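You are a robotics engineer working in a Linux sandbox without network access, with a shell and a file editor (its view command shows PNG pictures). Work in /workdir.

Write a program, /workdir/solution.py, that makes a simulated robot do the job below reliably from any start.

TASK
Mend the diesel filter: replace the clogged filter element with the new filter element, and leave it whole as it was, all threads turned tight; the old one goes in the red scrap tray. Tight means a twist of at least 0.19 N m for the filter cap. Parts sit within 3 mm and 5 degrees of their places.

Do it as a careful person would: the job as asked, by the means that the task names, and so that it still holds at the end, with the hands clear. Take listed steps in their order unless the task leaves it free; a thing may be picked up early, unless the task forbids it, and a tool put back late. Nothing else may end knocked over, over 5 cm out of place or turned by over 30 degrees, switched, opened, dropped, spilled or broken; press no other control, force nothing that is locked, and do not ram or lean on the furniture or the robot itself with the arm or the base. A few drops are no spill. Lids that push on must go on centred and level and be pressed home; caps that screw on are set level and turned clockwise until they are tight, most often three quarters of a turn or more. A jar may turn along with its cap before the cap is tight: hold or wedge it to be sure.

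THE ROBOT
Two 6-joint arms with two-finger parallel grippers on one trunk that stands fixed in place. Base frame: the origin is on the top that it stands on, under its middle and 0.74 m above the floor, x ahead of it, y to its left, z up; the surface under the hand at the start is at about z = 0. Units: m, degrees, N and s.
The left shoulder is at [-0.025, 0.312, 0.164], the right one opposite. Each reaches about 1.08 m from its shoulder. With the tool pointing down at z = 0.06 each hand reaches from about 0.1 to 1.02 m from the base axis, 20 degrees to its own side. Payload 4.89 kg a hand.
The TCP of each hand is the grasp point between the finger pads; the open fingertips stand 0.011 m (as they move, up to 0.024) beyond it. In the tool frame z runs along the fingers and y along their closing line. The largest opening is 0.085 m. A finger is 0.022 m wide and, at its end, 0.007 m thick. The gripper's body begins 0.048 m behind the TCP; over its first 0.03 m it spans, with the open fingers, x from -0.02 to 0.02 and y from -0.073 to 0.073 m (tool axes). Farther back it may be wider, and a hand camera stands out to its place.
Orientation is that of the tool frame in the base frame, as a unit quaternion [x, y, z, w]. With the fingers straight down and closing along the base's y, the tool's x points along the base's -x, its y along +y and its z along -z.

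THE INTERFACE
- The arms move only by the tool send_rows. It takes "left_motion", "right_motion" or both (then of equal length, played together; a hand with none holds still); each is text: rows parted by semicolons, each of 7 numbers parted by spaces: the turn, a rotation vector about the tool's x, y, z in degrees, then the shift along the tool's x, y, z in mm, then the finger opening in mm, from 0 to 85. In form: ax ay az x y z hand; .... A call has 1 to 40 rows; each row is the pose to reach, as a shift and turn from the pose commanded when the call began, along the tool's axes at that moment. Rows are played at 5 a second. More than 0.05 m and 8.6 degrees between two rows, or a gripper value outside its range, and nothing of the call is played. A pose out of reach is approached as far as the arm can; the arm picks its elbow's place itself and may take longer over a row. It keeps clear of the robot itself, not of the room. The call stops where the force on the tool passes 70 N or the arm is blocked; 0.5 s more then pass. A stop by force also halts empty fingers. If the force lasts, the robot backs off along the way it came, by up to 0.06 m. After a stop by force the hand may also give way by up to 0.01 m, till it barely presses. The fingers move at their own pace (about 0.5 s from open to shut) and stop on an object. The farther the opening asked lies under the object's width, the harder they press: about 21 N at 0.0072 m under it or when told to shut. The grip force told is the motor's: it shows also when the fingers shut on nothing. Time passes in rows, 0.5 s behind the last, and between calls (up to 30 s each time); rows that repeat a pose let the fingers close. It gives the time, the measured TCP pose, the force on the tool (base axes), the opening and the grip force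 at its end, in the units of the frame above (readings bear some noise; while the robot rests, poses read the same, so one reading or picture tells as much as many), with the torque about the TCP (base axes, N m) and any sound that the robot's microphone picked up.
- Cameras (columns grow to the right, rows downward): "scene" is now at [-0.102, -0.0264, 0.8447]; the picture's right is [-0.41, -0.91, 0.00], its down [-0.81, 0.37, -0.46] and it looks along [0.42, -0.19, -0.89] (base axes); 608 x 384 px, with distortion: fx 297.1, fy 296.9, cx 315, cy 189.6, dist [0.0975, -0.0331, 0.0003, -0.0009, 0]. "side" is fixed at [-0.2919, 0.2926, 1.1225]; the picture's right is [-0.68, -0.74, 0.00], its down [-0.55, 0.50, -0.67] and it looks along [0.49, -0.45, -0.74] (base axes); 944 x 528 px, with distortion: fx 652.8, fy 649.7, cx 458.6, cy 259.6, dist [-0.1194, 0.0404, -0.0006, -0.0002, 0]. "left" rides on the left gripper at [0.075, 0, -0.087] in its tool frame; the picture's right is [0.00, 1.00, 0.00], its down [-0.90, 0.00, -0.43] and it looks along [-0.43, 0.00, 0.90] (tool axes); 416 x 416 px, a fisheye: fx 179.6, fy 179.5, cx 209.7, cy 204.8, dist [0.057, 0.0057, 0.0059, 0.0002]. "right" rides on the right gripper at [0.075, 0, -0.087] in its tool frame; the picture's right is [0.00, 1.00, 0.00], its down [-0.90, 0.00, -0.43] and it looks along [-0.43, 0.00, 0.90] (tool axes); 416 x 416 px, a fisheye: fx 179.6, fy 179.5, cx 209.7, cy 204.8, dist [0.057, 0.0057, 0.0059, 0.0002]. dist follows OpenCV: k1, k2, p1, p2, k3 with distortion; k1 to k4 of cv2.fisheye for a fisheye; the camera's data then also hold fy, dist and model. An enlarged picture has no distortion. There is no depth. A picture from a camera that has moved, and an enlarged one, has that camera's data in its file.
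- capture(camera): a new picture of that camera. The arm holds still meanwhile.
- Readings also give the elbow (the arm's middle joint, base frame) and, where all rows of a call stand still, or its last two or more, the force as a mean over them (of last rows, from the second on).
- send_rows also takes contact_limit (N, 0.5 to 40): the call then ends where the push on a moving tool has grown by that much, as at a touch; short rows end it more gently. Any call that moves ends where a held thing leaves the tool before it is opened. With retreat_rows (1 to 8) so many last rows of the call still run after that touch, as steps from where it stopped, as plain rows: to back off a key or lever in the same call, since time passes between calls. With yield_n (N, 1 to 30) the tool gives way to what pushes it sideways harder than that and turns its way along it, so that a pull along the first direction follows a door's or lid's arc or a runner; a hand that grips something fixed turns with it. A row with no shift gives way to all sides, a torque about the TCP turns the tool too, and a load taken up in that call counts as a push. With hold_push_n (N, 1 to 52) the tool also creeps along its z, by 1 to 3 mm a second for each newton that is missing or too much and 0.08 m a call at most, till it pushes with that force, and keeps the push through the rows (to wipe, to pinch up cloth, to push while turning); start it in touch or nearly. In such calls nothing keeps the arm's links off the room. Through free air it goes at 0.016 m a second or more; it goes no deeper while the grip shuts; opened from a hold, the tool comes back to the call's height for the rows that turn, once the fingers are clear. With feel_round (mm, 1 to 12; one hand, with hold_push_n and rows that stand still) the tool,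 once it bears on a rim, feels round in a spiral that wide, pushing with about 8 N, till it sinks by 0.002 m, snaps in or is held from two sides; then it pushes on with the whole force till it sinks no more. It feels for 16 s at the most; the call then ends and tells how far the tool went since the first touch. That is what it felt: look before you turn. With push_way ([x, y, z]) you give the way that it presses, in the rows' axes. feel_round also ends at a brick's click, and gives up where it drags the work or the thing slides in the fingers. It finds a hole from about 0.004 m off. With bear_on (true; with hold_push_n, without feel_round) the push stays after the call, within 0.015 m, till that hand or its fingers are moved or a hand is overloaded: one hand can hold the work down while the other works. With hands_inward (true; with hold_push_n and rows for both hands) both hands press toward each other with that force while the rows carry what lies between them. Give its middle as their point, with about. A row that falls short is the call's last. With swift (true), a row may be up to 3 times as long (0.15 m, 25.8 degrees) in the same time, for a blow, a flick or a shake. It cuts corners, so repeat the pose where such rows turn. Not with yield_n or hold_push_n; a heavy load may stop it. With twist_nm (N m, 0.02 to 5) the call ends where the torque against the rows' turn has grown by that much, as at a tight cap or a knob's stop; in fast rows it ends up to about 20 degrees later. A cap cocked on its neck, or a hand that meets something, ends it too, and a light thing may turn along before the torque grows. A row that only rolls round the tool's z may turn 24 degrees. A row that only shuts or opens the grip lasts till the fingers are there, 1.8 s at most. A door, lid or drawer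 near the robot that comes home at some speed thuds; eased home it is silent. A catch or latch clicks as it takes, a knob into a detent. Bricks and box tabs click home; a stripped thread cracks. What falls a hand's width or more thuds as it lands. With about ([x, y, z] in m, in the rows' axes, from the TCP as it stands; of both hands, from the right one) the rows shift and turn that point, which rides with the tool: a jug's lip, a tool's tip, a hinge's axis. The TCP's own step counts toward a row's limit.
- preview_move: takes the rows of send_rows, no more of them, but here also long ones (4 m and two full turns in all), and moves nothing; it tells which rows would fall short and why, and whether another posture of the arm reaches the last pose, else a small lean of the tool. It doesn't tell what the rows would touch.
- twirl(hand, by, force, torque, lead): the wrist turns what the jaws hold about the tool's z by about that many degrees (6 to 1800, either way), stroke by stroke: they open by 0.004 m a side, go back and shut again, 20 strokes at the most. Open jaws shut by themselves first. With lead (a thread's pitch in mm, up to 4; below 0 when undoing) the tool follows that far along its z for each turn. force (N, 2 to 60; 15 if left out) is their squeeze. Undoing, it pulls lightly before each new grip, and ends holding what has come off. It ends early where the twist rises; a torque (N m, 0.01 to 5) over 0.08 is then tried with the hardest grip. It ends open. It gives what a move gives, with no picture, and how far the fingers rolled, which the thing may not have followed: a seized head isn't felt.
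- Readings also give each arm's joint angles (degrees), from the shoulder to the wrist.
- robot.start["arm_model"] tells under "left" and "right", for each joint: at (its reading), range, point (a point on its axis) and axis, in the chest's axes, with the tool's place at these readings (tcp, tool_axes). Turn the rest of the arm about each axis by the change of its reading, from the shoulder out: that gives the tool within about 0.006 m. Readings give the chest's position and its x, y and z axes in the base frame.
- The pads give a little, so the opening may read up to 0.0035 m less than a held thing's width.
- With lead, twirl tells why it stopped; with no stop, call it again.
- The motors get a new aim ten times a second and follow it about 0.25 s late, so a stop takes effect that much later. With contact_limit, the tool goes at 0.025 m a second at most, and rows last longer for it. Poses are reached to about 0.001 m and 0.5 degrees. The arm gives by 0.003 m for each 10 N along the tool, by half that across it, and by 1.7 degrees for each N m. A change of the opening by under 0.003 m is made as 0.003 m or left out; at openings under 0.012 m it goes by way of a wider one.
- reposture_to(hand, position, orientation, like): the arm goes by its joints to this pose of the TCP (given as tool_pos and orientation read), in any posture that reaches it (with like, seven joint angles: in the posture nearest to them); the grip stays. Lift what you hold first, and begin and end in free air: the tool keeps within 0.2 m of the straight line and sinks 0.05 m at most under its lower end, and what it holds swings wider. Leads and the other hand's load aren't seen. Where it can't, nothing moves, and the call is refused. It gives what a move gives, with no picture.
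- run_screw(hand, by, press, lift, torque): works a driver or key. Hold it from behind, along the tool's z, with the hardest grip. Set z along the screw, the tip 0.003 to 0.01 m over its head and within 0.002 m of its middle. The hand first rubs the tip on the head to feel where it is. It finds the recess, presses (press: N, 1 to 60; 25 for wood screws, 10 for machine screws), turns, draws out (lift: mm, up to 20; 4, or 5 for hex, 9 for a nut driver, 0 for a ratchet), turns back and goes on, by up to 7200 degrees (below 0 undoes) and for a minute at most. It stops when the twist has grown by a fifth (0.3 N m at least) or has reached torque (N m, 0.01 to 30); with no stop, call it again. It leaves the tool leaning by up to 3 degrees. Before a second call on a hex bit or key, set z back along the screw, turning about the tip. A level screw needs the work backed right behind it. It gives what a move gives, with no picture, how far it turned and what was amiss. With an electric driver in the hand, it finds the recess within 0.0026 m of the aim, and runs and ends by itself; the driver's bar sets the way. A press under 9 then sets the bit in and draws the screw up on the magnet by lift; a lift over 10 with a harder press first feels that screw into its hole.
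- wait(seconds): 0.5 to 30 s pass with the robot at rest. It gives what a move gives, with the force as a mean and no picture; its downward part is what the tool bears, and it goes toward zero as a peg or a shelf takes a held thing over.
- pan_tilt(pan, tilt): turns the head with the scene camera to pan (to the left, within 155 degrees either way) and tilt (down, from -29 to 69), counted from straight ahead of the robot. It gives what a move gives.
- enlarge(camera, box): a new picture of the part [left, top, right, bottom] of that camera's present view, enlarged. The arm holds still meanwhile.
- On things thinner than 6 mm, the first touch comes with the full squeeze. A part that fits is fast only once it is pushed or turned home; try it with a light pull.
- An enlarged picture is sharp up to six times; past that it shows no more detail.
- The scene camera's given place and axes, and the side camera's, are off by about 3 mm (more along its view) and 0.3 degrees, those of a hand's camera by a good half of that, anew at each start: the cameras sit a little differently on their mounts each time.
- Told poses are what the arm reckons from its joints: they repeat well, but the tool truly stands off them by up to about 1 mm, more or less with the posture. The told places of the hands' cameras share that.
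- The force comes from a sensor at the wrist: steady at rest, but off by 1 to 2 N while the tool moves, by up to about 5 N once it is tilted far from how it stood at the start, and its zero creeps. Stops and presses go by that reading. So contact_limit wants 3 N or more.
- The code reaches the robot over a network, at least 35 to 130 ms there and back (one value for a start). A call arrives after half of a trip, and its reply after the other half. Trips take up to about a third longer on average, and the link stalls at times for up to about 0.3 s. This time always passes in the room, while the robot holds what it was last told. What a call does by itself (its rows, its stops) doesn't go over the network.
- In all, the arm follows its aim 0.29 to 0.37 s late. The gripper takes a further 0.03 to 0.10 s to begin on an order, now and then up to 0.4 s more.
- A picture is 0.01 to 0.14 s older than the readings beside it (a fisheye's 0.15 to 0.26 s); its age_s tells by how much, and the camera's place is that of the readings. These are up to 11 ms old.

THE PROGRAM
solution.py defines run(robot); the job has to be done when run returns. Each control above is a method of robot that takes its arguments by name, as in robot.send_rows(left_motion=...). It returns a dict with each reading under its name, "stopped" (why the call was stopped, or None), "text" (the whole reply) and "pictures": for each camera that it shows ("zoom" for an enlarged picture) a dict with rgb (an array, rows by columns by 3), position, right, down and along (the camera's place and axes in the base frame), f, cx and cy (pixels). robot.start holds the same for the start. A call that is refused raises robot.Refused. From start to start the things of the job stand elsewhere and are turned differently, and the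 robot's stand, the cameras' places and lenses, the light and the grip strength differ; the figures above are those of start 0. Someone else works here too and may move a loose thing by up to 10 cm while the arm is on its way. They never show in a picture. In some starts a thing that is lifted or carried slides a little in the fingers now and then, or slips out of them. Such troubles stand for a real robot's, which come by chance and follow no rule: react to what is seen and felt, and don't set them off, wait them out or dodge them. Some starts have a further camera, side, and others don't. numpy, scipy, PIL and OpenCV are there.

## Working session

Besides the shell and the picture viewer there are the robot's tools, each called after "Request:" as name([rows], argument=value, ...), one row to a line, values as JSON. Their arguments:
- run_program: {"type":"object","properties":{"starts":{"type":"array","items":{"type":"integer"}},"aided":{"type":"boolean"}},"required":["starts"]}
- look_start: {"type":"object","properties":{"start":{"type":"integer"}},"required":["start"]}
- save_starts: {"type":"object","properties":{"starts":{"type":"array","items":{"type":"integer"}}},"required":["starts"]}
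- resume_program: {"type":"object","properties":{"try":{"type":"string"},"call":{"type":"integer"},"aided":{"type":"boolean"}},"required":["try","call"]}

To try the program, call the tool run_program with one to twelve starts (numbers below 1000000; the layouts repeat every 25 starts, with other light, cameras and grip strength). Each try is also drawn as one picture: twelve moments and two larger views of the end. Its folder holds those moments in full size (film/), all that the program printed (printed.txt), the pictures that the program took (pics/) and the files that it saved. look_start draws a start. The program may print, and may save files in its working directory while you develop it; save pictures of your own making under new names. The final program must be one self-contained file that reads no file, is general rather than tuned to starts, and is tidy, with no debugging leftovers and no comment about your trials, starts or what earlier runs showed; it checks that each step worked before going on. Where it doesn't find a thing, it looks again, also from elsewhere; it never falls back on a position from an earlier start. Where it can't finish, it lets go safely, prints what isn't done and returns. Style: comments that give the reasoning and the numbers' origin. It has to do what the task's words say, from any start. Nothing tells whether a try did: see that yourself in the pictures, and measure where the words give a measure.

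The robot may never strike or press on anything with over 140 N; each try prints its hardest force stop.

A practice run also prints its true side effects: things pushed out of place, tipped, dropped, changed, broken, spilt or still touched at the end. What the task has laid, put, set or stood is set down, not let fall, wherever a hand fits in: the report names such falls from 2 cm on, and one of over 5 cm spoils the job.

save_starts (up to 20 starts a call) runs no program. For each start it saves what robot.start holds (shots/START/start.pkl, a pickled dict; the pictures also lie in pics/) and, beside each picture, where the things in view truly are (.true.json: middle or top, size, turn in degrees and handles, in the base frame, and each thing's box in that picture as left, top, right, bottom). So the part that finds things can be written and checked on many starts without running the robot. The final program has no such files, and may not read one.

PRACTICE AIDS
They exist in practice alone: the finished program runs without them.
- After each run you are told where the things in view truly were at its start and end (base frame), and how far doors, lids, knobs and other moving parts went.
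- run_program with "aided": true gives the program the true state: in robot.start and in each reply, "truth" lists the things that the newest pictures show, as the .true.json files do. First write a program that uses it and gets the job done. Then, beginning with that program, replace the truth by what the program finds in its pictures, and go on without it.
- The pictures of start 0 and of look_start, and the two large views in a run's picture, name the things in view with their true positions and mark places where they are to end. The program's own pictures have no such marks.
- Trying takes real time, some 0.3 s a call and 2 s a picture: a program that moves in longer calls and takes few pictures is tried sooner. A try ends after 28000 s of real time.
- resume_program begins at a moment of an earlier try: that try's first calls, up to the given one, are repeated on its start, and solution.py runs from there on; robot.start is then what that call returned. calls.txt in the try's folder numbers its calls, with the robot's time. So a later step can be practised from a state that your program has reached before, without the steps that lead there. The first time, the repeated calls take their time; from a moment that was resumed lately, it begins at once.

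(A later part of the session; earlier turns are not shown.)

```bash
cd /workdir && sed -n 760,1270p solution.py
```

```text
            if found.score > max(best.score + 0.03, part.sharp_at) and not sunk:
                best = found
            if best.score > part.sharp_at + 0.1:   # beyond doubt
                break
        part.pose = best.pose or part.pose
        return best.pose is not None

    def hover(self, point, yaws):
        """Brings the open hand 0.05 m over a point, from where the camera sees what is under it."""
        stances = np.array([stance(point + 0.05 * Z, yaw, lean) for yaw in yaws for lean in LEANS])
        self.travel(stances[np.argmax(self.merits(stances))])

    def locate(self, part):
        """Goes over a part and measures where it is now, wherever it has been moved or has fallen."""
        if apart(part.centre(), self.housing.pose.p) < 0.05:
            guess = upright(at(self.housing.pose.p, np.mean(part.housing_z)))
            top = at(guess.p, part.housing_z[1] + part.size[2])
            for turned in (0, 60):
                self.hover(top, self.yaws(top, turned))
                if self.measure(part, [(guess, np.diag([0.004, 0.004, 0.008]))]):
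                    return
            if not self.find([self.look()], part, within=0.2):
                self.survey(part)
        for attempt in range(2 * TRIES):
            top, seen = at(part.centre(), part.size[2]), False
            with suppress(NoRoom):
                self.hover(top, self.yaws(top, turned=60 if attempt > 3 else 0))
                seen = self.find([self.look()], part, within=0.15)
            if not seen:
                self.survey(part)
            elif apart(part.centre(), top) < 0.02:
                measured = self.measure(part, resting_searches(part) + propped_searches(part, steeply=attempt > 3))
                # A fallen part has stopped rolling when two measurements agree.
                if measured and (part.pose.tilt() < STANDING or apart(part.centre(), top) < 0.003):
                    return
        raise Unfinished(f"the {part.name} could not be located")

    def check_hold(self):
        """Sees how the part sits in the fingers now: it can slide down between the pads and swing
        about their closing line. True if it sits well enough to be fitted to the housing."""
        part, tool = self.held, self.hand.pose
        x, y = np.cross(tool.R[:, 1], Z), tool.R[:, 1]
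        # Mostly it has hardly swung, and a narrow search is surer to find that than a wide one.
        guess = part.pose.shifted(-SLIDE / 3 * Z)
        if not self.measure(part, [(guess, [0.01 * swing * x, 0.001 * y, 0.6 * SLIDE * Z], [0.3 * swing * y])
                                   for swing in (0.15, 1)]):
            return False
        self.in_hand = between_pads(tool, part.pose)
        part.pose = tool @ self.in_hand
        slide = self.in_hand.inverse().p[2] - part.grip_height
        return abs(slide) < SLIDE / 2 and abs(upright_lean(self.in_hand)) < STRAIGHT

    # ----- getting about

    def room_at(self, points, ignore=None):
        """The distance from the nearest known thing."""
        others = [thing for thing in self.things if thing.pose and thing not in (self.held, ignore)]
        return np.min([thing.distance(points) for thing in others], 0)

    def clearances(self, stances, taking=None):
        """How far each ball of the hand and the wrist stays from the bench and the known things.
        For taking a part, two more lie where the fingertips close, so that they pinch nothing else."""
        tips = [(0, side * (taking.grip_width / 2 + 0.006), 0.012, 0.008) for side in (-1, 1) if taking]
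        balls = np.array([*HAND_BALLS, *tips])
        centres = np.concatenate([tool_pose(stances).outward(balls[:, :3]), self.hand.wrist(stances)[0]], -2)
        return np.minimum(self.room_at(centres, ignore=taking), centres[..., 2]) - [*balls[:, 3], *WRIST_RADII]

    def yaws(self, point, turned=0):
        """The yaws that the hand can have there; for a new view, turned by so much at least."""
        yaws = self.hand.middle_yaw(point) + np.arange(-ROLL, ROLL + 1, 10)
        return yaws[np.abs(wrap(yaws - self.hand.stance[3])) >= turned]

    def merits(self, stances, taking=None):
        """Room counts most, up to 1.5 ROOM; then an upright tool; then a short turn."""
        room = np.min([self.clearances(lowered(stances, -up), taking) for up in (0, 0.03, 0.06)], 0)
        lack = np.linalg.norm(np.maximum(1.5 * ROOM - room, 0), axis=-1)
        effort = 7e-4 * np.abs(stances[:, 4]) + 2e-5 * np.abs(stances[:, 3] - self.hand.stance[3])
        possible = self.hand.reaches(stances) & (room.min(-1) > 0)
        for barred in self.barred:
            possible &= np.any(np.abs(stances - barred) > (0.02, 0.02, 0.15, 35, 20), -1)
        if not possible.any():
            raise NoRoom(f"the hand cannot get to {stances[0, :3].round(2)}")
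        return np.where(possible, -lack - effort, -np.inf)

    def travel(self, goal):
        """Goes to a stance by the first route that has room: straight, arched, or up, across
        and down; if need be it turns the hand out over the middle of the bench."""
        start = self.hand.stance
        middle = (start + goal) / 2
        routes = [[goal]]
        for z in [*max(start[2], goal[2]) + np.array([0, 0.04, 0.08, 0.14, 0.25]), min(start[2], goal[2]) + 0.02]:
            up, down = raised(start, z), raised(goal, z)
            turning = [stance((0.25, middle[1], z), *end[3:]) for end in (start, goal)]
            routes += [[raised(middle, z), goal], [up, down, goal], [up, *turning, down, goal]]
        rooms = []
        for route in routes:
            path = steps([start, *route], 0.01)
            room = self.clearances(path).min(-1)
            if self.held:
                load = tool_pose(path).outward(self.in_hand.outward(self.held.hull))
                room = np.minimum(room, self.room_at(load).min(-1))
            wanted = min(ROOM, room[0] - 0.003, room[-1] - 0.003)
            rooms.append(min(room.min() - wanted, 0) if self.hand.reaches(path).all() else -np.inf)
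            if rooms[-1] == 0:
                break
        if max(rooms) < -ROOM:
            raise NoRoom(f"no free way to {goal[:3].round(2)}")
        stopped = self.hand.go(*routes[np.argmax(rooms)])
        self.check_grip()
        if stopped or not self.hand.is_at(goal):
            self.barred.append(goal)
            raise Mishap(f"the arm did not arrive ({self.hand.reading['stopped'] or 'it fell short'})")

    def rise(self, z):
        """Straight up to that height, or as near as the arm reaches."""
        path = steps([self.hand.stance, raised(self.hand.stance, z)], 0.005)
        self.hand.go(path[max(self.hand.reaches(path).sum() - 1, 0)], shift=0.015)
        self.check_grip()

    # ----- taking and putting

    def grip(self, part):
        """Asks for 15 mm less than the part's width: the full squeeze, and a loss shows plainly."""
        self.hand.grip(part.grip_width - 0.015)
        self.held, self.in_hand = part, between_pads(self.hand.pose, part.pose)
        self.check_grip()

    def check_grip(self):
        part = self.held
        if part:
            part.pose = self.hand.pose @ self.in_hand
            if not part.grip_width - 0.006 < self.hand.read("gripper_width") < part.size[0] + 0.004:
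                self.held, part.fell = None, True
                ground = part.housing_z[0] if self.in_housing(part) else 0
                part.pose = part.pose.shifted((ground - part.place()[2]) * Z)   # where to look first
                raise Mishap(f"the {part.name} is not in the fingers")

    def release(self):
        self.held = None
        self.hand.grip(OPEN)

    def grasps(self, part):
        """Pairs of a stance that takes the part and the part's pose as that stance takes it."""
        pose = part.pose
        if pose.tilt() < STANDING:
            point = pose.p + part.grip_height * pose.R[:, 2]
            leans = [0] if self.in_housing(part) else LEANS
            return [(stance(point, yaw, lean), pose) for yaw in self.yaws(point) for lean in leans]
        # A fallen part is taken across its axis. The TCP is a little toward its top end, which then
        # clears the gripper's body, and a little short of the axis, so the fingertips clear the bench.
        grasps = []
        for way in [pose, pose @ Pose(2 * part.middle, turn(Y, 180))] if part.reversible else [pose]:
            axis = way.R[:, 2]
            yaws = self.yaws(pose.p) if way.tilt() > 170 else bearing(axis) + np.arange(-360, 361, 180)
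            for yaw, lean in itertools.product(yaws, LEANS):
                grasp = stance(part.centre() + 0.007 * axis, yaw, lean)
                grasp[:3] -= 0.006 * tool_pose(grasp).R[:, 2]
                grasps.append((grasp, way))
        return grasps

    def best_grasp(self, part, nudges=TRIES):
        """A grasp counts less if the part cannot be fitted with it, and less again if it cannot be
        stood up with it. Where the fingers have no room, room is made."""
        grasps = self.grasps(part)
        holds = [between_pads(tool_pose(grasp), pose) for grasp, pose in grasps]
        costs = [ROOM * (abs(upright_lean(hold)) > STRAIGHT) + 1e-3 * setting(part, hold)[1] for hold in holds]
        try:
            return grasps[np.argmax(self.merits(np.array([grasp for grasp, _ in grasps]), taking=part) - costs)]
        except NoRoom:
            if self.in_housing(part) or not nudges:
                raise
        self.draw_clear(part)
        self.locate(part)
        return self.best_grasp(part, nudges - 1)

    def reach_for(self, part):
        """Lowers the open fingers round a part that has just been located, and grips it."""
        grasp, part.pose = self.best_grasp(part)
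        self.travel(raised(grasp, part.centre()[2] + part.radius + 0.015))
        if self.hand.feel(grasp, 6) or not self.hand.is_at(grasp):
            self.barred.append(grasp)
            raise Mishap(f"the fingers did not get round the {part.name}")
        self.grip(part)

    def draw_clear(self, part):
        """Draws a part 0.04 m away from what it has rolled against. One open finger goes down just
        behind its top; the other one keeps it from rolling on."""
        ways = turn(Z, np.arange(0, 360, 15)) @ X
        way = ways[np.argmax(self.room_at(part.centre() + 0.05 * ways, ignore=part))]
        over = part.centre() + (OPEN - part.grip_width + 0.005) / 2 * way + 0.025 * Z
        self.hover(over, bearing(way) + np.arange(-270, 271, 180))
        self.hand.feel(lowered(self.hand.stance, 0.05), 4)
        self.hand.feel(self.hand.stance + stance(0.04 * way, 0), 6)
        self.rise(part.size[2] + 0.05)

    def lift(self):
        """Lifts the held part clear of everything. True if it sits well."""
        self.rise(self.hand.pose.p[2] + CARRY_Z - self.held.place()[2])
        return self.check_hold()

    def holding_at(self, place, yaw):
        """The stance that has the held part at that place, as it is to be set down."""
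        goal = stance((0, 0, 0), yaw, setting(self.held, self.in_hand)[0])
        goal[:3] = place - self.held.place(tool_pose(goal) @ self.in_hand)
        return goal

    def carry_over(self, places, z):
        """Brings the held part's foot to the height z over the first of the places that suits the
        hand. Gives that place and the hand's yaw."""
        options = [(place, yaw, rank) for rank, place in enumerate(places) for yaw in self.yaws(place)]
        if not options:
            raise Unfinished(f"there is no free place for the {self.held.name}")
        down = np.array([self.holding_at(place, yaw) for place, yaw, _ in options])
        over = np.array([self.holding_at(at(place, z), yaw) for place, yaw, _ in options])
        best = np.argmax(self.merits(down) + self.hand.reaches(over) - [1e-4 * rank for *_, rank in options])
        self.travel(over[best])
        return options[best][:2]

    def put(self, places, over_z, fitting=False):
        """Sets the held part down by feel, from the height over_z. False, and still holding it,
        if it did not get down."""
        part = self.held
        place, yaw = self.carry_over(places, over_z)
        if not self.check_hold() and fitting:
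            return False
        self.travel(self.holding_at(at(place, over_z - 0.015), yaw))
        goal, give = self.holding_at(place, yaw), {}
        down_z = place[2] + (0.004 if fitting else 0.012)   # all that could be in the way is higher
        for _ in range(TRIES):
            # It aims 5 mm deeper, as the arm gives by 2 mm before the touch is felt.
            touched = self.hand.feel(lowered(goal, 0.005), 5, **give)
            self.check_grip()
            if part.place()[2] > down_z:
                self.check_hold()
            if touched and part.place()[2] < down_z:
                part.fell = False
                self.release()
                self.rise(place[2] + part.size[2] + 0.05)
                return True
            if not touched and self.hand.pose.p[2] > goal[2]:
                self.barred.append(goal)   # the arm keeps clear of the robot's own body
                break
            if touched and not fitting:
                break
            # An element has under 1 mm of play on the standpipe; where it rubs, the hand gives way.
            goal = lowered(self.hand.stance, max(part.place()[2] - place[2], 0))
            give = {"yield_n": 2} if fitting else {}
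        self.lift()
        return False

    def free_places(self):
        """Places on bare bench in easy reach, the best first: with so much room that a thing which
        is moved by 0.1 m still stands clear, far from the bench's front and back edges, and near."""
        spots = bench_grid(0.03)
        around = spots[:, None] + np.concatenate([Rim(r, 0).points(np.arange(0, 360, 45)) for r in (0.025, 0.06)])
        bare = np.max([sample(view.colours, view.pixels(around - view.origin))[..., BENCH]
                       for view in self.overview], 0).min(-1) > 0.5
        reach = apart(spots.T, self.hand.base)
        spots = spots[bare & on_bench(around).all(-1) & (reach > 0.38) & (reach < 0.76)]
        room = np.min([self.room_at(spots + z * Z) for z in (0.02, 0.1)], 0)
        off_middle = np.abs(spots[:, 0] - np.clip(spots[:, 0], 0.3, 0.45))
        merits = np.minimum(room, 0.14) - 0.5 * off_middle - 0.1 * apart(spots.T, self.held.pose.p)
        return spots[np.argsort(-merits)[:3]]

    def set_aside(self):
        """The slow way down begins above the tallest loose part, in case one has been moved there."""
        if not self.put(self.free_places(), over_z=0.115):
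            self.survey(*[thing for thing in (self.tray, self.new, self.cap)
                          if thing is not self.held and not self.in_housing(thing)])
            if not self.put(self.free_places(), over_z=0.115):
                raise Unfinished(f"the {self.held.name} could not be set down")


# ---------------------------------------------------------------------------------------------
# The job. Each step looks first, acts only if there is something left to do, and is repeated
# till a look shows that it is done; so a mishap only means another round.
# ---------------------------------------------------------------------------------------------

TIGHT = 0.19     # N m, from the task
SEAL = 0.15      # N m more than the running thread takes: the cap has met its seal
SNUG = 0.32      # N m, well over TIGHT: the seal is fully squeezed at about 0.35


class FilterChange(Worker):
    def clear_right_arm(self):
        """Swings the idle arm up and round to the back, which also turns its shoulder away."""
        hand = self.other_hand
        start = raised(hand.stance, HIGH_Z)
        angle, radius = bearing(start[:3] - hand.base), apart(start, hand.base)
        arc = [stance(at(hand.base, start[2]) + turn(Z, a) @ X * r, start[3] + a - angle)
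               for a, r in np.linspace((angle, radius), (-140, 0.48), 2 + int(abs(angle + 140) / 4))]
        if hand.go(*arc, shift=0.045):
            raise Unfinished("the right arm was stopped on its way aside")
        self.rise(HIGH_Z)
        return True

    def find_everything(self):
        """The housing's axis is measured from two opposite sides: the mean is free of the camera's
        mounting error, and the difference tells that error."""
        cap_on = [solid.shifted(CAP_SEAT_Z * Z) for solid in self.cap.solids]
        closed = replace(self.housing, solids=self.housing.solids + cap_on)
        self.things.append(closed)
        self.survey(self.tray, self.leaflet, closed, self.new)
        guess, seen = upright(at(closed.pose.p, CAP_SEAT_Z)), []
        over = at(guess.p, 0.2)
        for yaw in self.hand.middle_yaw(over) + np.array([60, -120]):
            self.travel(stance(over, yaw))
            self.things.remove(closed)
            if self.measure(self.cap, [(guess, 0.012 * np.eye(3))]):
                guess = self.cap.pose
                seen.append((guess.p, self.hand.pose.R))
            self.things.append(closed)
        self.things.remove(closed)
        if len(seen) < 2:
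            self.cap.pose = None
            return False
        foot = at(np.mean([p for p, _ in seen], 0), CAP_SEAT_Z)
        self.camera_shift = np.mean([(foot - p) @ R for p, R in seen], 0)
        self.housing.pose, self.cap.pose = Pose(at(foot, 0), closed.pose.R), Pose(foot, guess.R)
        self.old.pose = upright(at(foot, ELEMENT_SEAT_Z))
        return True

    def regrip_cap(self, roll):
        """Takes the cap on the housing's axis, with the last joint at that angle."""
        grip = at(self.housing.pose.p, self.cap.pose.p[2] + self.cap.grip_height)
        goal = stance(grip, self.hand.middle_yaw(grip) + roll)
        if self.held:
            self.release()
        else:
            self.travel(stance(grip + 0.05 * Z, self.hand.stance[3]))
        self.hand.screw(self.hand.stance[3] - goal[3], per_row=20, pitch=0)
        if self.hand.feel(goal, 6):
            raise Mishap("the fingers did not get round the filter cap")
        self.grip(self.cap)

    def unscrew(self):
        """After each stroke a light pull tells whether the thread still holds: 6 N bend the arm
        by 2 mm, a free cap follows all the way."""
        for _ in range(TRIES + 1):
            self.regrip_cap(-ROLL)
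            self.hand.screw(-2 * ROLL, per_row=20, twist_nm=1.5)
            self.check_grip()
            before = self.hand.stance
            self.hand.go(raised(before, before[2] + 0.006), shift=0.001, contact_limit=6)
            if self.hand.pose.p[2] > before[2] + 0.004:
                return
        raise Unfinished("the cap does not come off")

    def take_off_cap(self):
        self.locate(self.cap)
        if self.in_housing(self.cap):
            self.unscrew()
        elif self.in_tray(self.cap.centre()[None]):
            self.reach_for(self.cap)
        else:
            return True
        self.lift()
        self.set_aside()
        return False

    def tray_places(self):
        """Places that leave the element 8 mm from the tray's walls, the middle first."""
        play = TRAY_INSIDE - self.old.size[0] / 2 - 0.008
        offsets = sorted(itertools.product(*np.linspace(-play, play, 5).T, [TRAY_FLOOR_Z]), key=np.linalg.norm)
        return self.tray.pose.outward(np.array(offsets))

    def find_tray(self):
        if not self.find([self.look()], self.tray, within=0.15):
            self.survey(self.tray)

    def scrap_old_element(self):
        """If it has fallen into the tray it is taken up and stood there, unless the hand has no room."""
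        old = self.old
        self.locate(old)
        if not self.in_housing(old):
            self.find_tray()
        if self.in_tray(old.centre()[None]) and not old.fell:
            return True
        try:
            self.reach_for(old)
        except NoRoom:
            if self.in_tray(old.centre()[None]):
                return True
            raise
        self.lift()
        if abs(upright_lean(self.in_hand)) < 30:   # leaning more, the camera sees the tray badly
            self.carry_over(self.tray_places(), 0.1)
            self.find_tray()
            if self.put(self.tray_places(), over_z=0.06):
                return False
        self.set_aside()
        return False

    def fit(self, part):
        """Takes a part from the bench to the housing; if it sits badly in the fingers or does not
        go in, it is stood on the bench for a new grip."""
        self.reach_for(part)
        place = at(self.housing.pose.p, part.housing_z[1])
        if not (self.lift() and self.put([place], over_z=CARRY_Z, fitting=True)):
            self.set_aside()

    def fit_new_element(self):
        self.locate(self.new)
        if self.in_housing(self.new) and self.new.pose.p[2] < ELEMENT_SEAT_Z + 0.005:
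            return True
        self.fit(self.new)
        return False

    def screw_on_cap(self):
        self.locate(self.cap)
        if apart(self.cap.pose.p, self.housing.pose.p) > 0.004:
            self.fit(self.cap)
            return False
        twist = self.tighten()
        self.release()
        self.rise(CAP_SEAT_Z + self.cap.size[2] + 0.05)
        self.locate(self.cap)
        if twist > 1.3 * TIGHT and self.in_housing(self.cap) and self.cap.pose.p[2] < CAP_SEAT_Z + 0.003:
            print(f"The cap is home, tightened with {twist:.2f} N m.")
            return True
        self.unscrew()
        self.lift()
        self.set_aside()
        return False

    def tighten(self):
        """Turns the cap down, and gives the twist that it bears at the end."""
        zero = self.hand.read("moment")[2]
        for stroke in range(TRIES + 1):
            self.regrip_cap(ROLL)
            push = {"hold_push_n": 5} if stroke == 0 else {}   # so that the thread takes
            sealed = self.hand.screw(2 * ROLL, per_row=15, twist_nm=SEAL, **push)
            self.check_grip()
            if sealed or self.hand.read("moment")[2] - zero > SEAL:
                break
        else:
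            return 0.0
        if self.hand.read("joint angles")[-1] < 50 - ROLL:
            self.regrip_cap(0)
        # The rest goes half a degree at a time: a few degrees beyond snug the cap bears on the
        # housing, where each further one would add 0.6 N m.
        for _ in range(100):
            self.hand.screw(0.5, per_row=0.5)
            twist = self.hand.read("moment")[2] - zero
            if twist > SNUG:
                break
        self.check_grip()
        return twist

    def withdraw(self):
        self.travel(STATIONS[0])
        return True

    def complete(self, step):
        for _ in range(4 * TRIES):
            try:
                if step():
                    return
            except Mishap as mishap:
                print(f"Trying again: {mishap}.")
                self.let_go()
        raise Unfinished("too many tries")

    def let_go(self):
        """Opens the fingers only where what they hold is borne, and lifts the hand clear."""
        if self.held and self.held.place()[2] > (self.held.housing_z[1] if self.in_housing(self.held) else 0) + 0.01:
            try:
                self.set_aside()
            except (Unfinished, Mishap, self.robot.Refused):
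                if self.held:
                    self.hand.feel(lowered(self.hand.stance, self.held.place()[2] + 0.005), 5)
        self.release()
        self.rise(0.2)


def run(robot):
    job = FilterChange(robot)
    plan = [(job.clear_right_arm, "making room"),
            (job.find_everything, "finding the parts"),
            (job.take_off_cap, "taking off the cap"),
            (job.scrap_old_element, "putting the clogged element in the scrap tray"),
            (job.fit_new_element, "fitting the new element"),
            (job.screw_on_cap, "screwing the cap tight"),
            (job.withdraw, "taking the hand away")]
    for done, (step, _) in enumerate(plan):
        try:
            job.complete(step)
        except (Unfinished, robot.Refused) as reason:
            print(f"Stopped: {reason}. Not done: {'; '.join(what for _, what in plan[done:])}.")
            with suppress(robot.Refused):
                job.let_go()
            return
    print("The filter is mended.")
```

Request:
run_program(starts=[20,21,22,23,24,100,103,106,109,112,115,118], aided=false)

```text
start 20: the program ran to its end; ended at 280 s after 139 calls; force stops 0; side effects: none; picture: runs/035_start20/film.png
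truly, at the start (base frame, m): new filter element middle [0.417, -0.157, 0.043], turned 66.0 degrees; filter cap middle [0.31, -0.08, 0.111], turned -90.0 degrees; red scrap tray top [0.176, -0.181, 0.004], turned -129.0 degrees; sealed diesel additive bottle middle [0.7, -0.58, 0.11], turned -70.0 degrees; leaflet middle [0.602, -0.197, 0.133], turned -101.0 degrees; silicone can middle [0.88, -0.45, 0.108], turned 69.0 degrees
truly, at the end (base frame, m): new filter element middle [0.31, -0.08, 0.073], turned 63.0 degrees; filter cap middle [0.31, -0.08, 0.111], turned 37.0 degrees; clogged filter element middle [0.176, -0.185, 0.047], turned -107.0 degrees; red scrap tray top [0.176, -0.181, 0.004], turned -129.0 degrees
The cap is home, tightened with 0.33 N m.
The filter is mended.

start 21: the program ran to its end; ended at 300 s after 142 calls; force stops 0; side effects: none; picture: runs/035_start21/film.png
truly, at the start (base frame, m): new filter element middle [0.11, -0.077, 0.043], turned -82.0 degrees; filter cap middle [0.31, -0.18, 0.111], turned -90.0 degrees; red scrap tray top [0.211, -0.414, 0.004], turned -82.0 degrees; sealed diesel additive bottle middle [0.7, -0.68, 0.11], turned -70.0 degrees; leaflet middle [0.523, -0.312, 0.133], turned -85.0 degrees
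truly, at the end (base frame, m): new filter element middle [0.309, -0.18, 0.073], turned -78.0 degrees; filter cap middle [0.31, -0.18, 0.111], turned 37.0 degrees; clogged filter element middle [0.223, -0.373, 0.047], turned 56.0 degrees; red scrap tray top [0.211, -0.414, 0.004], turned -82.0 degrees
The cap is home, tightened with 0.34 N m.
The filter is mended.

start 22: the program ran to its end; ended at 286 s after 142 calls; force stops 0; side effects: none; picture: runs/035_start22/film.png
truly, at the start (base frame, m): new filter element middle [0.463, -0.158, 0.043], turned -4.0 degrees; filter cap middle [0.31, -0.18, 0.111], turned -90.0 degrees; red scrap tray top [0.4, -0.362, 0.004], turned -127.0 degrees; leaflet middle [0.629, -0.124, 0.133], turned -88.0 degrees; scrap tray middle [0.4, -0.362, 0.013], turned -127.0 degrees; sealed diesel additive bottle middle [0.7, -0.68, 0.11], turned -70.0 degrees
truly, at the end (base frame, m): new filter element middle [0.31, -0.18, 0.073], turned -6.0 degrees; filter cap middle [0.31, -0.18, 0.111], turned 45.0 degrees; clogged filter element middle [0.402, -0.365, 0.047], turned -97.0 degrees; red scrap tray top [0.4, -0.362, 0.004], turned -127.0 degrees; leaflet middle [0.629, -0.124, 0.133], turned -88.0 degrees
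The cap is home, tightened with 0.33 N m.
The filter is mended.

start 23: the program ran to its end; ended at 310 s after 152 calls; force stops 0; side effects: none; picture: runs/035_start23/film.png
truly, at the start (base frame, m): new filter element middle [0.147, -0.109, 0.043], turned 74.0 degrees; filter cap middle [0.31, -0.18, 0.111], turned -90.0 degrees; red scrap tray top [0.237, -0.393, 0.004], turned -52.0 degrees; leaflet middle [0.569, -0.287, 0.133], turned -75.0 degrees; sealed diesel additive bottle middle [0.7, -0.68, 0.11], turned -70.0 degrees; silicone can middle [0.88, -0.55, 0.108], turned 69.0 degrees
truly, at the end (base frame, m): new filter element middle [0.309, -0.181, 0.073], turned 69.0 degrees; filter cap middle [0.31, -0.18, 0.111], turned 40.0 degrees; clogged filter element middle [0.243, -0.393, 0.047], turned -103.0 degrees; red scrap tray top [0.237, -0.393, 0.004], turned -52.0 degrees
Trying again: the filter cap is not in the fingers.
The cap is home, tightened with 0.33 N m.
The filter is mended.

start 24: the program ran to its end; ended at 305 s after 143 calls; force stops 0; side effects: none; picture: runs/035_start24/film.png
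truly, at the start (base frame, m): new filter element middle [0.209, 0.044, 0.043], turned 171.0 degrees; filter cap middle [0.31, -0.08, 0.111], turned -90.0 degrees; red scrap tray top [0.384, -0.272, 0.004], turned -62.0 degrees; leaflet middle [0.64, -0.125, 0.133], turned -91.0 degrees; scrap tray middle [0.384, -0.272, 0.013], turned -62.0 degrees; sealed diesel additive bottle middle [0.7, -0.58, 0.11], turned -70.0 degrees; silicone can middle [0.88, -0.45, 0.108], turned 69.0 degrees
truly, at the end (base frame, m): new filter element middle [0.31, -0.08, 0.073], turned 170.0 degrees; filter cap middle [0.31, -0.08, 0.111], turned 37.0 degrees; clogged filter element middle [0.386, -0.275, 0.047], turned -96.0 degrees; red scrap tray top [0.384, -0.272, 0.004], turned -62.0 degrees; leaflet middle [0.64, -0.125, 0.133], turned -91.0 degrees
The cap is home, tightened with 0.33 N m.
The filter is mended.

start 100: the program ran to its end; ended at 269 s after 134 calls; force stops 0; side effects: none; picture: runs/035_start100/film.png
truly, at the start (base frame, m): new filter element middle [0.268, -0.026, 0.043], turned 129.0 degrees; filter cap middle [0.21, -0.18, 0.111], turned -90.0 degrees; red scrap tray top [0.311, -0.354, 0.004], turned -108.0 degrees; leaflet middle [0.534, -0.264, 0.133], turned -83.0 degrees; sealed diesel additive bottle middle [0.6, -0.68, 0.11], turned -70.0 degrees; leaflet middle [0.841, -0.03, 0.133], turned 90.0 degrees; brake cleaner can middle [0.59, 0.37, 0.108], turned -112.0 degrees
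truly, at the end (base frame, m): new filter element middle [0.209, -0.181, 0.073], turned 124.0 degrees; filter cap middle [0.21, -0.18, 0.111], turned 39.0 degrees; clogged filter element middle [0.31, -0.356, 0.047], turned -89.0 degrees; red scrap tray top [0.311, -0.354, 0.004], turned -108.0 degrees
The cap is home, tightened with 0.34 N m.
The filter is mended.

start 103: the program ran to its end; ended at 297 s after 149 calls; force stops 0; side effects: none; picture: runs/035_start103/film.png
truly, at the start (base frame, m): new filter element middle [0.248, -0.046, 0.043], turned -21.0 degrees; filter cap middle [0.31, -0.18, 0.111], turned -90.0 degrees; red scrap tray top [0.392, -0.386, 0.004], turned -111.0 degrees; sealed diesel additive bottle middle [0.7, -0.68, 0.11], turned -70.0 degrees; scrap tray middle [0.392, -0.386, 0.013], turned -111.0 degrees; leaflet middle [0.604, -0.23, 0.133], turned -88.0 degrees; silicone can middle [0.88, -0.55, 0.108], turned 69.0 degrees
truly, at the end (base frame, m): new filter element middle [0.309, -0.181, 0.073], turned -24.0 degrees; filter cap middle [0.31, -0.18, 0.111], turned 40.0 degrees; clogged filter element middle [0.392, -0.39, 0.047], turned -104.0 degrees; red scrap tray top [0.392, -0.386, 0.004], turned -111.0 degrees
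Trying again: the clogged element is not in the fingers.
The cap is home, tightened with 0.33 N m.
The filter is mended.

start 106: the program ran to its end; ended at 282 s after 136 calls; force stops 0; side effects: none; picture: runs/035_start106/film.png
truly, at the start (base frame, m): new filter element middle [0.159, -0.069, 0.043], turned -126.0 degrees; filter cap middle [0.26, -0.13, 0.111], turned -90.0 degrees; red scrap tray top [0.331, -0.33, 0.004], turned -78.0 degrees; sealed diesel additive bottle middle [0.65, -0.63, 0.11], turned -70.0 degrees; leaflet middle [0.565, -0.252, 0.133], turned -80.0 degrees; silicone can middle [0.83, -0.5, 0.108], turned 69.0 degrees; scrap tray middle [0.331, -0.33, 0.013], turned -78.0 degrees
truly, at the end (base frame, m): new filter element middle [0.26, -0.131, 0.073], turned -130.0 degrees; filter cap middle [0.26, -0.13, 0.111], turned 36.0 degrees; clogged filter element middle [0.332, -0.333, 0.047], turned -99.0 degrees; red scrap tray top [0.331, -0.33, 0.004], turned -78.0 degrees
The cap is home, tightened with 0.33 N m.
The filter is mended.

start 109: the program ran to its end; ended at 292 s after 145 calls; force stops 0; side effects: none; picture: runs/035_start109/film.png
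truly, at the start (base frame, m): new filter element middle [0.243, -0.046, 0.043], turned 33.0 degrees; filter cap middle [0.31, -0.18, 0.111], turned -90.0 degrees; red scrap tray top [0.225, -0.421, 0.004], turned -86.0 degrees; leaflet middle [0.608, -0.273, 0.133], turned -89.0 degrees; sealed diesel additive bottle middle [0.7, -0.68, 0.11], turned -70.0 degrees; scrap tray middle [0.225, -0.421, 0.013], turned -86.0 degrees
truly, at the end (base frame, m): new filter element middle [0.31, -0.181, 0.073], turned 29.0 degrees; filter cap middle [0.31, -0.18, 0.111], turned 35.0 degrees; clogged filter element middle [0.249, -0.409, 0.047], turned -103.0 degrees; red scrap tray top [0.225, -0.421, 0.004], turned -86.0 degrees
The cap is home, tightened with 0.33 N m.
The filter is mended.

start 112: the program ran to its end; ended at 282 s after 141 calls; force stops 0; side effects: none; picture: runs/035_start112/film.png
truly, at the start (base frame, m): new filter element middle [0.193, -0.1, 0.043], turned 65.0 degrees; filter cap middle [0.31, -0.08, 0.111], turned -90.0 degrees; red scrap tray top [0.187, -0.244, 0.004], turned -93.0 degrees; leaflet middle [0.635, -0.13, 0.133], turned -89.0 degrees; sealed diesel additive bottle middle [0.7, -0.58, 0.11], turned -70.0 degrees; scrap tray middle [0.187, -0.244, 0.013], turned -93.0 degrees
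truly, at the end (base frame, m): new filter element middle [0.31, -0.08, 0.073], turned 66.0 degrees; filter cap middle [0.31, -0.08, 0.111], turned 36.0 degrees; clogged filter element middle [0.188, -0.252, 0.047], turned -109.0 degrees; red scrap tray top [0.187, -0.244, 0.004], turned -93.0 degrees; leaflet middle [0.635, -0.13, 0.133], turned -89.0 degrees
The cap is home, tightened with 0.33 N m.
The filter is mended.

start 115: the program ran to its end; ended at 301 s after 144 calls; force stops 0; side effects: none; picture: runs/035_start115/film.png
truly, at the start (base frame, m): new filter element middle [0.207, 0.155, 0.043], turned -126.0 degrees; filter cap middle [0.31, -0.08, 0.111], turned -90.0 degrees; red scrap tray top [0.403, -0.272, 0.004], turned -56.0 degrees; sealed diesel additive bottle middle [0.7, -0.58, 0.11], turned -70.0 degrees; silicone can middle [0.88, -0.45, 0.108], turned 69.0 degrees; leaflet middle [0.647, -0.125, 0.133], turned -93.0 degrees; brake cleaner can middle [0.69, 0.47, 0.108], turned -112.0 degrees; scrap tray middle [0.403, -0.272, 0.013], turned -56.0 degrees; leaflet middle [0.941, 0.07, 0.133], turned 90.0 degrees
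truly, at the end (base frame, m): new filter element middle [0.31, -0.08, 0.073], turned -130.0 degrees; filter cap middle [0.31, -0.08, 0.111], turned 40.0 degrees; clogged filter element middle [0.406, -0.276, 0.047], turned -94.0 degrees; red scrap tray top [0.403, -0.272, 0.004], turned -56.0 degrees; leaflet middle [0.647, -0.125, 0.133], turned -93.0 degrees
Trying again: the clogged element is not in the fingers.
The cap is home, tightened with 0.33 N m.
The filter is mended.

start 118: the program ran to its end; ended at 283 s after 140 calls; force stops 0; side effects: none; picture: runs/035_start118/film.png
truly, at the start (base frame, m): new filter element middle [0.072, -0.184, 0.043], turned 148.0 degrees; filter cap middle [0.21, -0.18, 0.111], turned -90.0 degrees; red scrap tray top [0.232, -0.375, 0.004], turned -113.0 degrees; sealed diesel additive bottle middle [0.6, -0.68, 0.11], turned -70.0 degrees; leaflet middle [0.537, -0.264, 0.133], turned -87.0 degrees; silicone can middle [0.78, -0.55, 0.108], turned 69.0 degrees; scrap tray middle [0.232, -0.375, 0.013], turned -113.0 degrees; leaflet middle [0.841, -0.03, 0.133], turned 90.0 degrees
truly, at the end (base frame, m): new filter element middle [0.21, -0.181, 0.073], turned 151.0 degrees; filter cap middle [0.21, -0.18, 0.111], turned 37.0 degrees; clogged filter element middle [0.242, -0.383, 0.047], turned -95.0 degrees; red scrap tray top [0.232, -0.375, 0.004], turned -113.0 degrees
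The cap is home, tightened with 0.33 N m.
The filter is mended.
```

View /workdir/runs/035_start23/film.png

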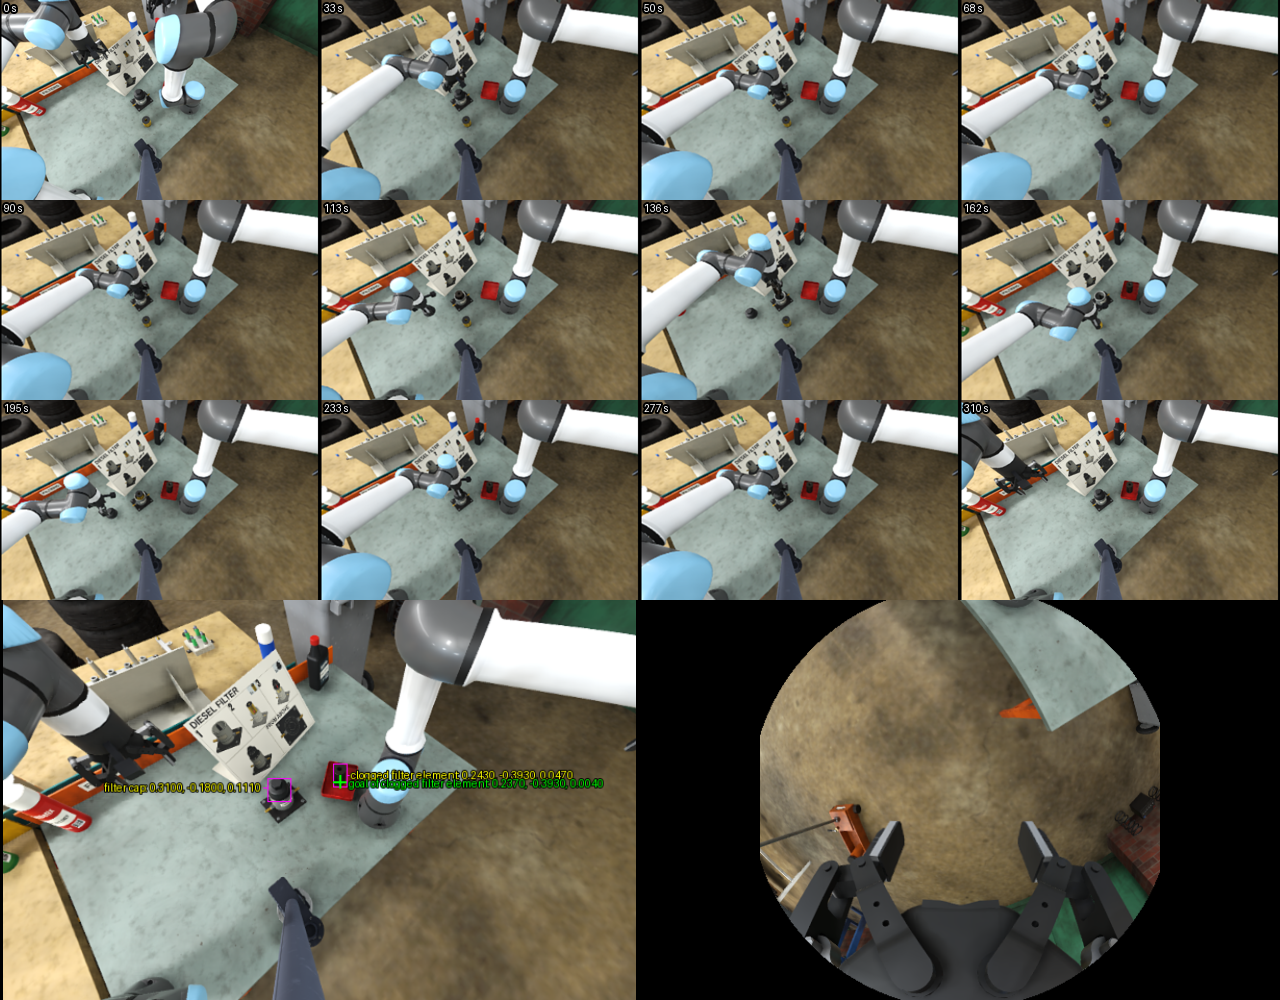

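```bash
cd /workdir && ls runs/035_start23 runs/035_start23/pics | head -80; cut -c1-220 runs/035_start23/calls.txt | sed -n 1,160p
```

```text
runs/035_start23:
calls.txt
film
film.png
pics
printed.txt
solution.py

runs/035_start23/pics:
000_left.json
000_left.png
000_right.json
000_right.png
000_scene.json
000_scene.png
000_side.json
000_side.png
006_left.json
006_left.png
009_left.json
009_left.png
012_zoom.json
012_zoom.png
016_zoom.json
016_zoom.png
018_zoom.json
018_zoom.png
053_zoom.json
053_zoom.png
056_zoom.json
056_zoom.png
065_left.json
065_left.png
066_zoom.json
066_zoom.png
069_zoom.json
069_zoom.png
075_zoom.json
075_zoom.png
077_left.json
077_left.png
079_zoom.json
079_zoom.png
087_left.json
087_left.png
088_zoom.json
088_zoom.png
089_left.json
089_left.png
091_left.json
091_left.png
094_left.json
094_left.png
095_zoom.json
095_zoom.png
101_zoom.json
101_zoom.png
103_zoom.json
103_zoom.png
111_zoom.json
111_zoom.png
113_left.json
113_left.png
114_zoom.json
114_zoom.png
124_left.json
124_left.png
125_zoom.json
125_zoom.png
131_zoom.json
131_zoom.png
133_zoom.json
133_zoom.png
140_zoom.json
140_zoom.png
182_zoom.json
182_zoom.png
1 4.2 s send_rows
2 8.3 s send_rows
3 9.8 s send_rows
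4 11.8 s send_rows
5 11.8 s capture
6 14.6 s send_rows
7 14.7 s capture
8 32.6 s send_rows
9 32.6 s enlarge
10 36.7 s send_rows
11 39.9 s send_rows
12 39.9 s enlarge
13 41.9 s send_rows
14 42.0 s enlarge
15 44.1 s send_rows
16 45.2 s send_rows
17 48.8 s send_rows
18 50.3 s send_rows
19 54.1 s send_rows
20 55.7 s send_rows
21 57.3 s send_rows
22 61.0 s send_rows
23 62.2 s send_rows
24 63.9 s send_rows
25 67.7 s send_rows
26 69.3 s send_rows
27 70.8 s send_rows
28 74.7 s send_rows
29 76.7 s send_rows
30 78.5 s send_rows
31 82.3 s send_rows
32 84.1 s send_rows
33 86.5 s send_rows
34 90.5 s send_rows
35 91.6 s send_rows
36 93.1 s send_rows
37 96.9 s send_rows
38 99.2 s send_rows
39 101.0 s send_rows
40 101.0 s enlarge
41 106.7 s send_rows
42 106.8 s enlarge
43 109.5 s send_rows
44 113.1 s send_rows
45 116.5 s send_rows
46 118.0 s send_rows
47 120.2 s send_rows
48 121.3 s send_rows
49 121.4 s capture
50 124.4 s enlarge
51 127.5 s send_rows
52 127.5 s enlarge
53 129.2 s send_rows
54 131.5 s send_rows
55 133.2 s send_rows
56 135.8 s send_rows
57 135.8 s enlarge
58 139.3 s send_rows
59 139.4 s capture
60 142.4 s send_rows
61 142.4 s enlarge
62 144.4 s send_rows
63 147.7 s send_rows
64 149.2 s send_rows
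65 151.0 s send_rows
66 152.2 s send_rows
67 152.2 s capture
68 154.1 s enlarge
69 154.6 s capture
70 158.5 s send_rows
71 158.5 s capture
72 161.8 s send_rows
73 161.8 s capture
74 163.5 s enlarge
75 165.1 s send_rows
76 167.4 s send_rows
77 169.2 s send_rows
78 172.1 s send_rows
79 172.2 s enlarge
80 175.2 s send_rows
81 175.2 s enlarge
82 177.5 s send_rows
83 181.1 s send_rows
84 184.3 s send_rows
85 186.0 s send_rows
86 187.8 s send_rows
87 188.9 s send_rows
88 189.0 s enlarge
89 191.9 s send_rows
90 191.9 s capture
91 194.8 s enlarge
92 196.5 s send_rows
93 200.7 s send_rows
94 202.2 s send_rows
95 203.7 s send_rows
96 205.3 s send_rows
97 207.6 s send_rows
98 209.2 s send_rows
99 209.3 s capture
100 212.4 s enlarge
101 214.1 s send_rows
102 218.2 s send_rows
103 220.0 s send_rows
104 222.9 s send_rows
105 223.0 s enlarge
106 226.7 s send_rows
107 226.8 s enlarge
108 229.3 s send_rows
109 232.7 s send_rows
110 234.2 s send_rows
111 236.6 s send_rows
112 237.8 s send_rows
113 237.8 s enlarge
114 239.8 s send_rows
115 240.9 s send_rows
116 244.5 s send_rows
117 246.0 s send_rows
118 250.8 s send_rows
119 252.7 s send_rows
120 256.5 s send_rows
121 257.6 s send_rows
122 259.1 s send_rows
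123 263.9 s send_rows
124 265.4 s send_rows
125 269.1 s send_rows
126 270.3 s send_rows
127 271.8 s send_rows
128 276.6 s send_rows
129 278.1 s send_rows
130 281.9 s send_rows
131 283.0 s send_rows
132 284.7 s send_rows
133 287.9 s send_rows
134 288.8 s send_rows
135 289.7 s send_rows
136 290.7 s send_rows
137 291.6 s send_rows
138 292.5 s send_rows
139 293.5 s send_rows
140 294.4 s send_rows
141 295.4 s send_rows
142 296.3 s send_rows
143 297.2 s send_rows
144 298.2 s send_rows
145 299.1 s send_rows
146 300.1 s send_rows
147 301.0 s send_rows
148 302.5 s send_rows
149 304.7 s send_rows
150 305.8 s send_rows
151 305.9 s enlarge
152 309.9 s send_rows
```

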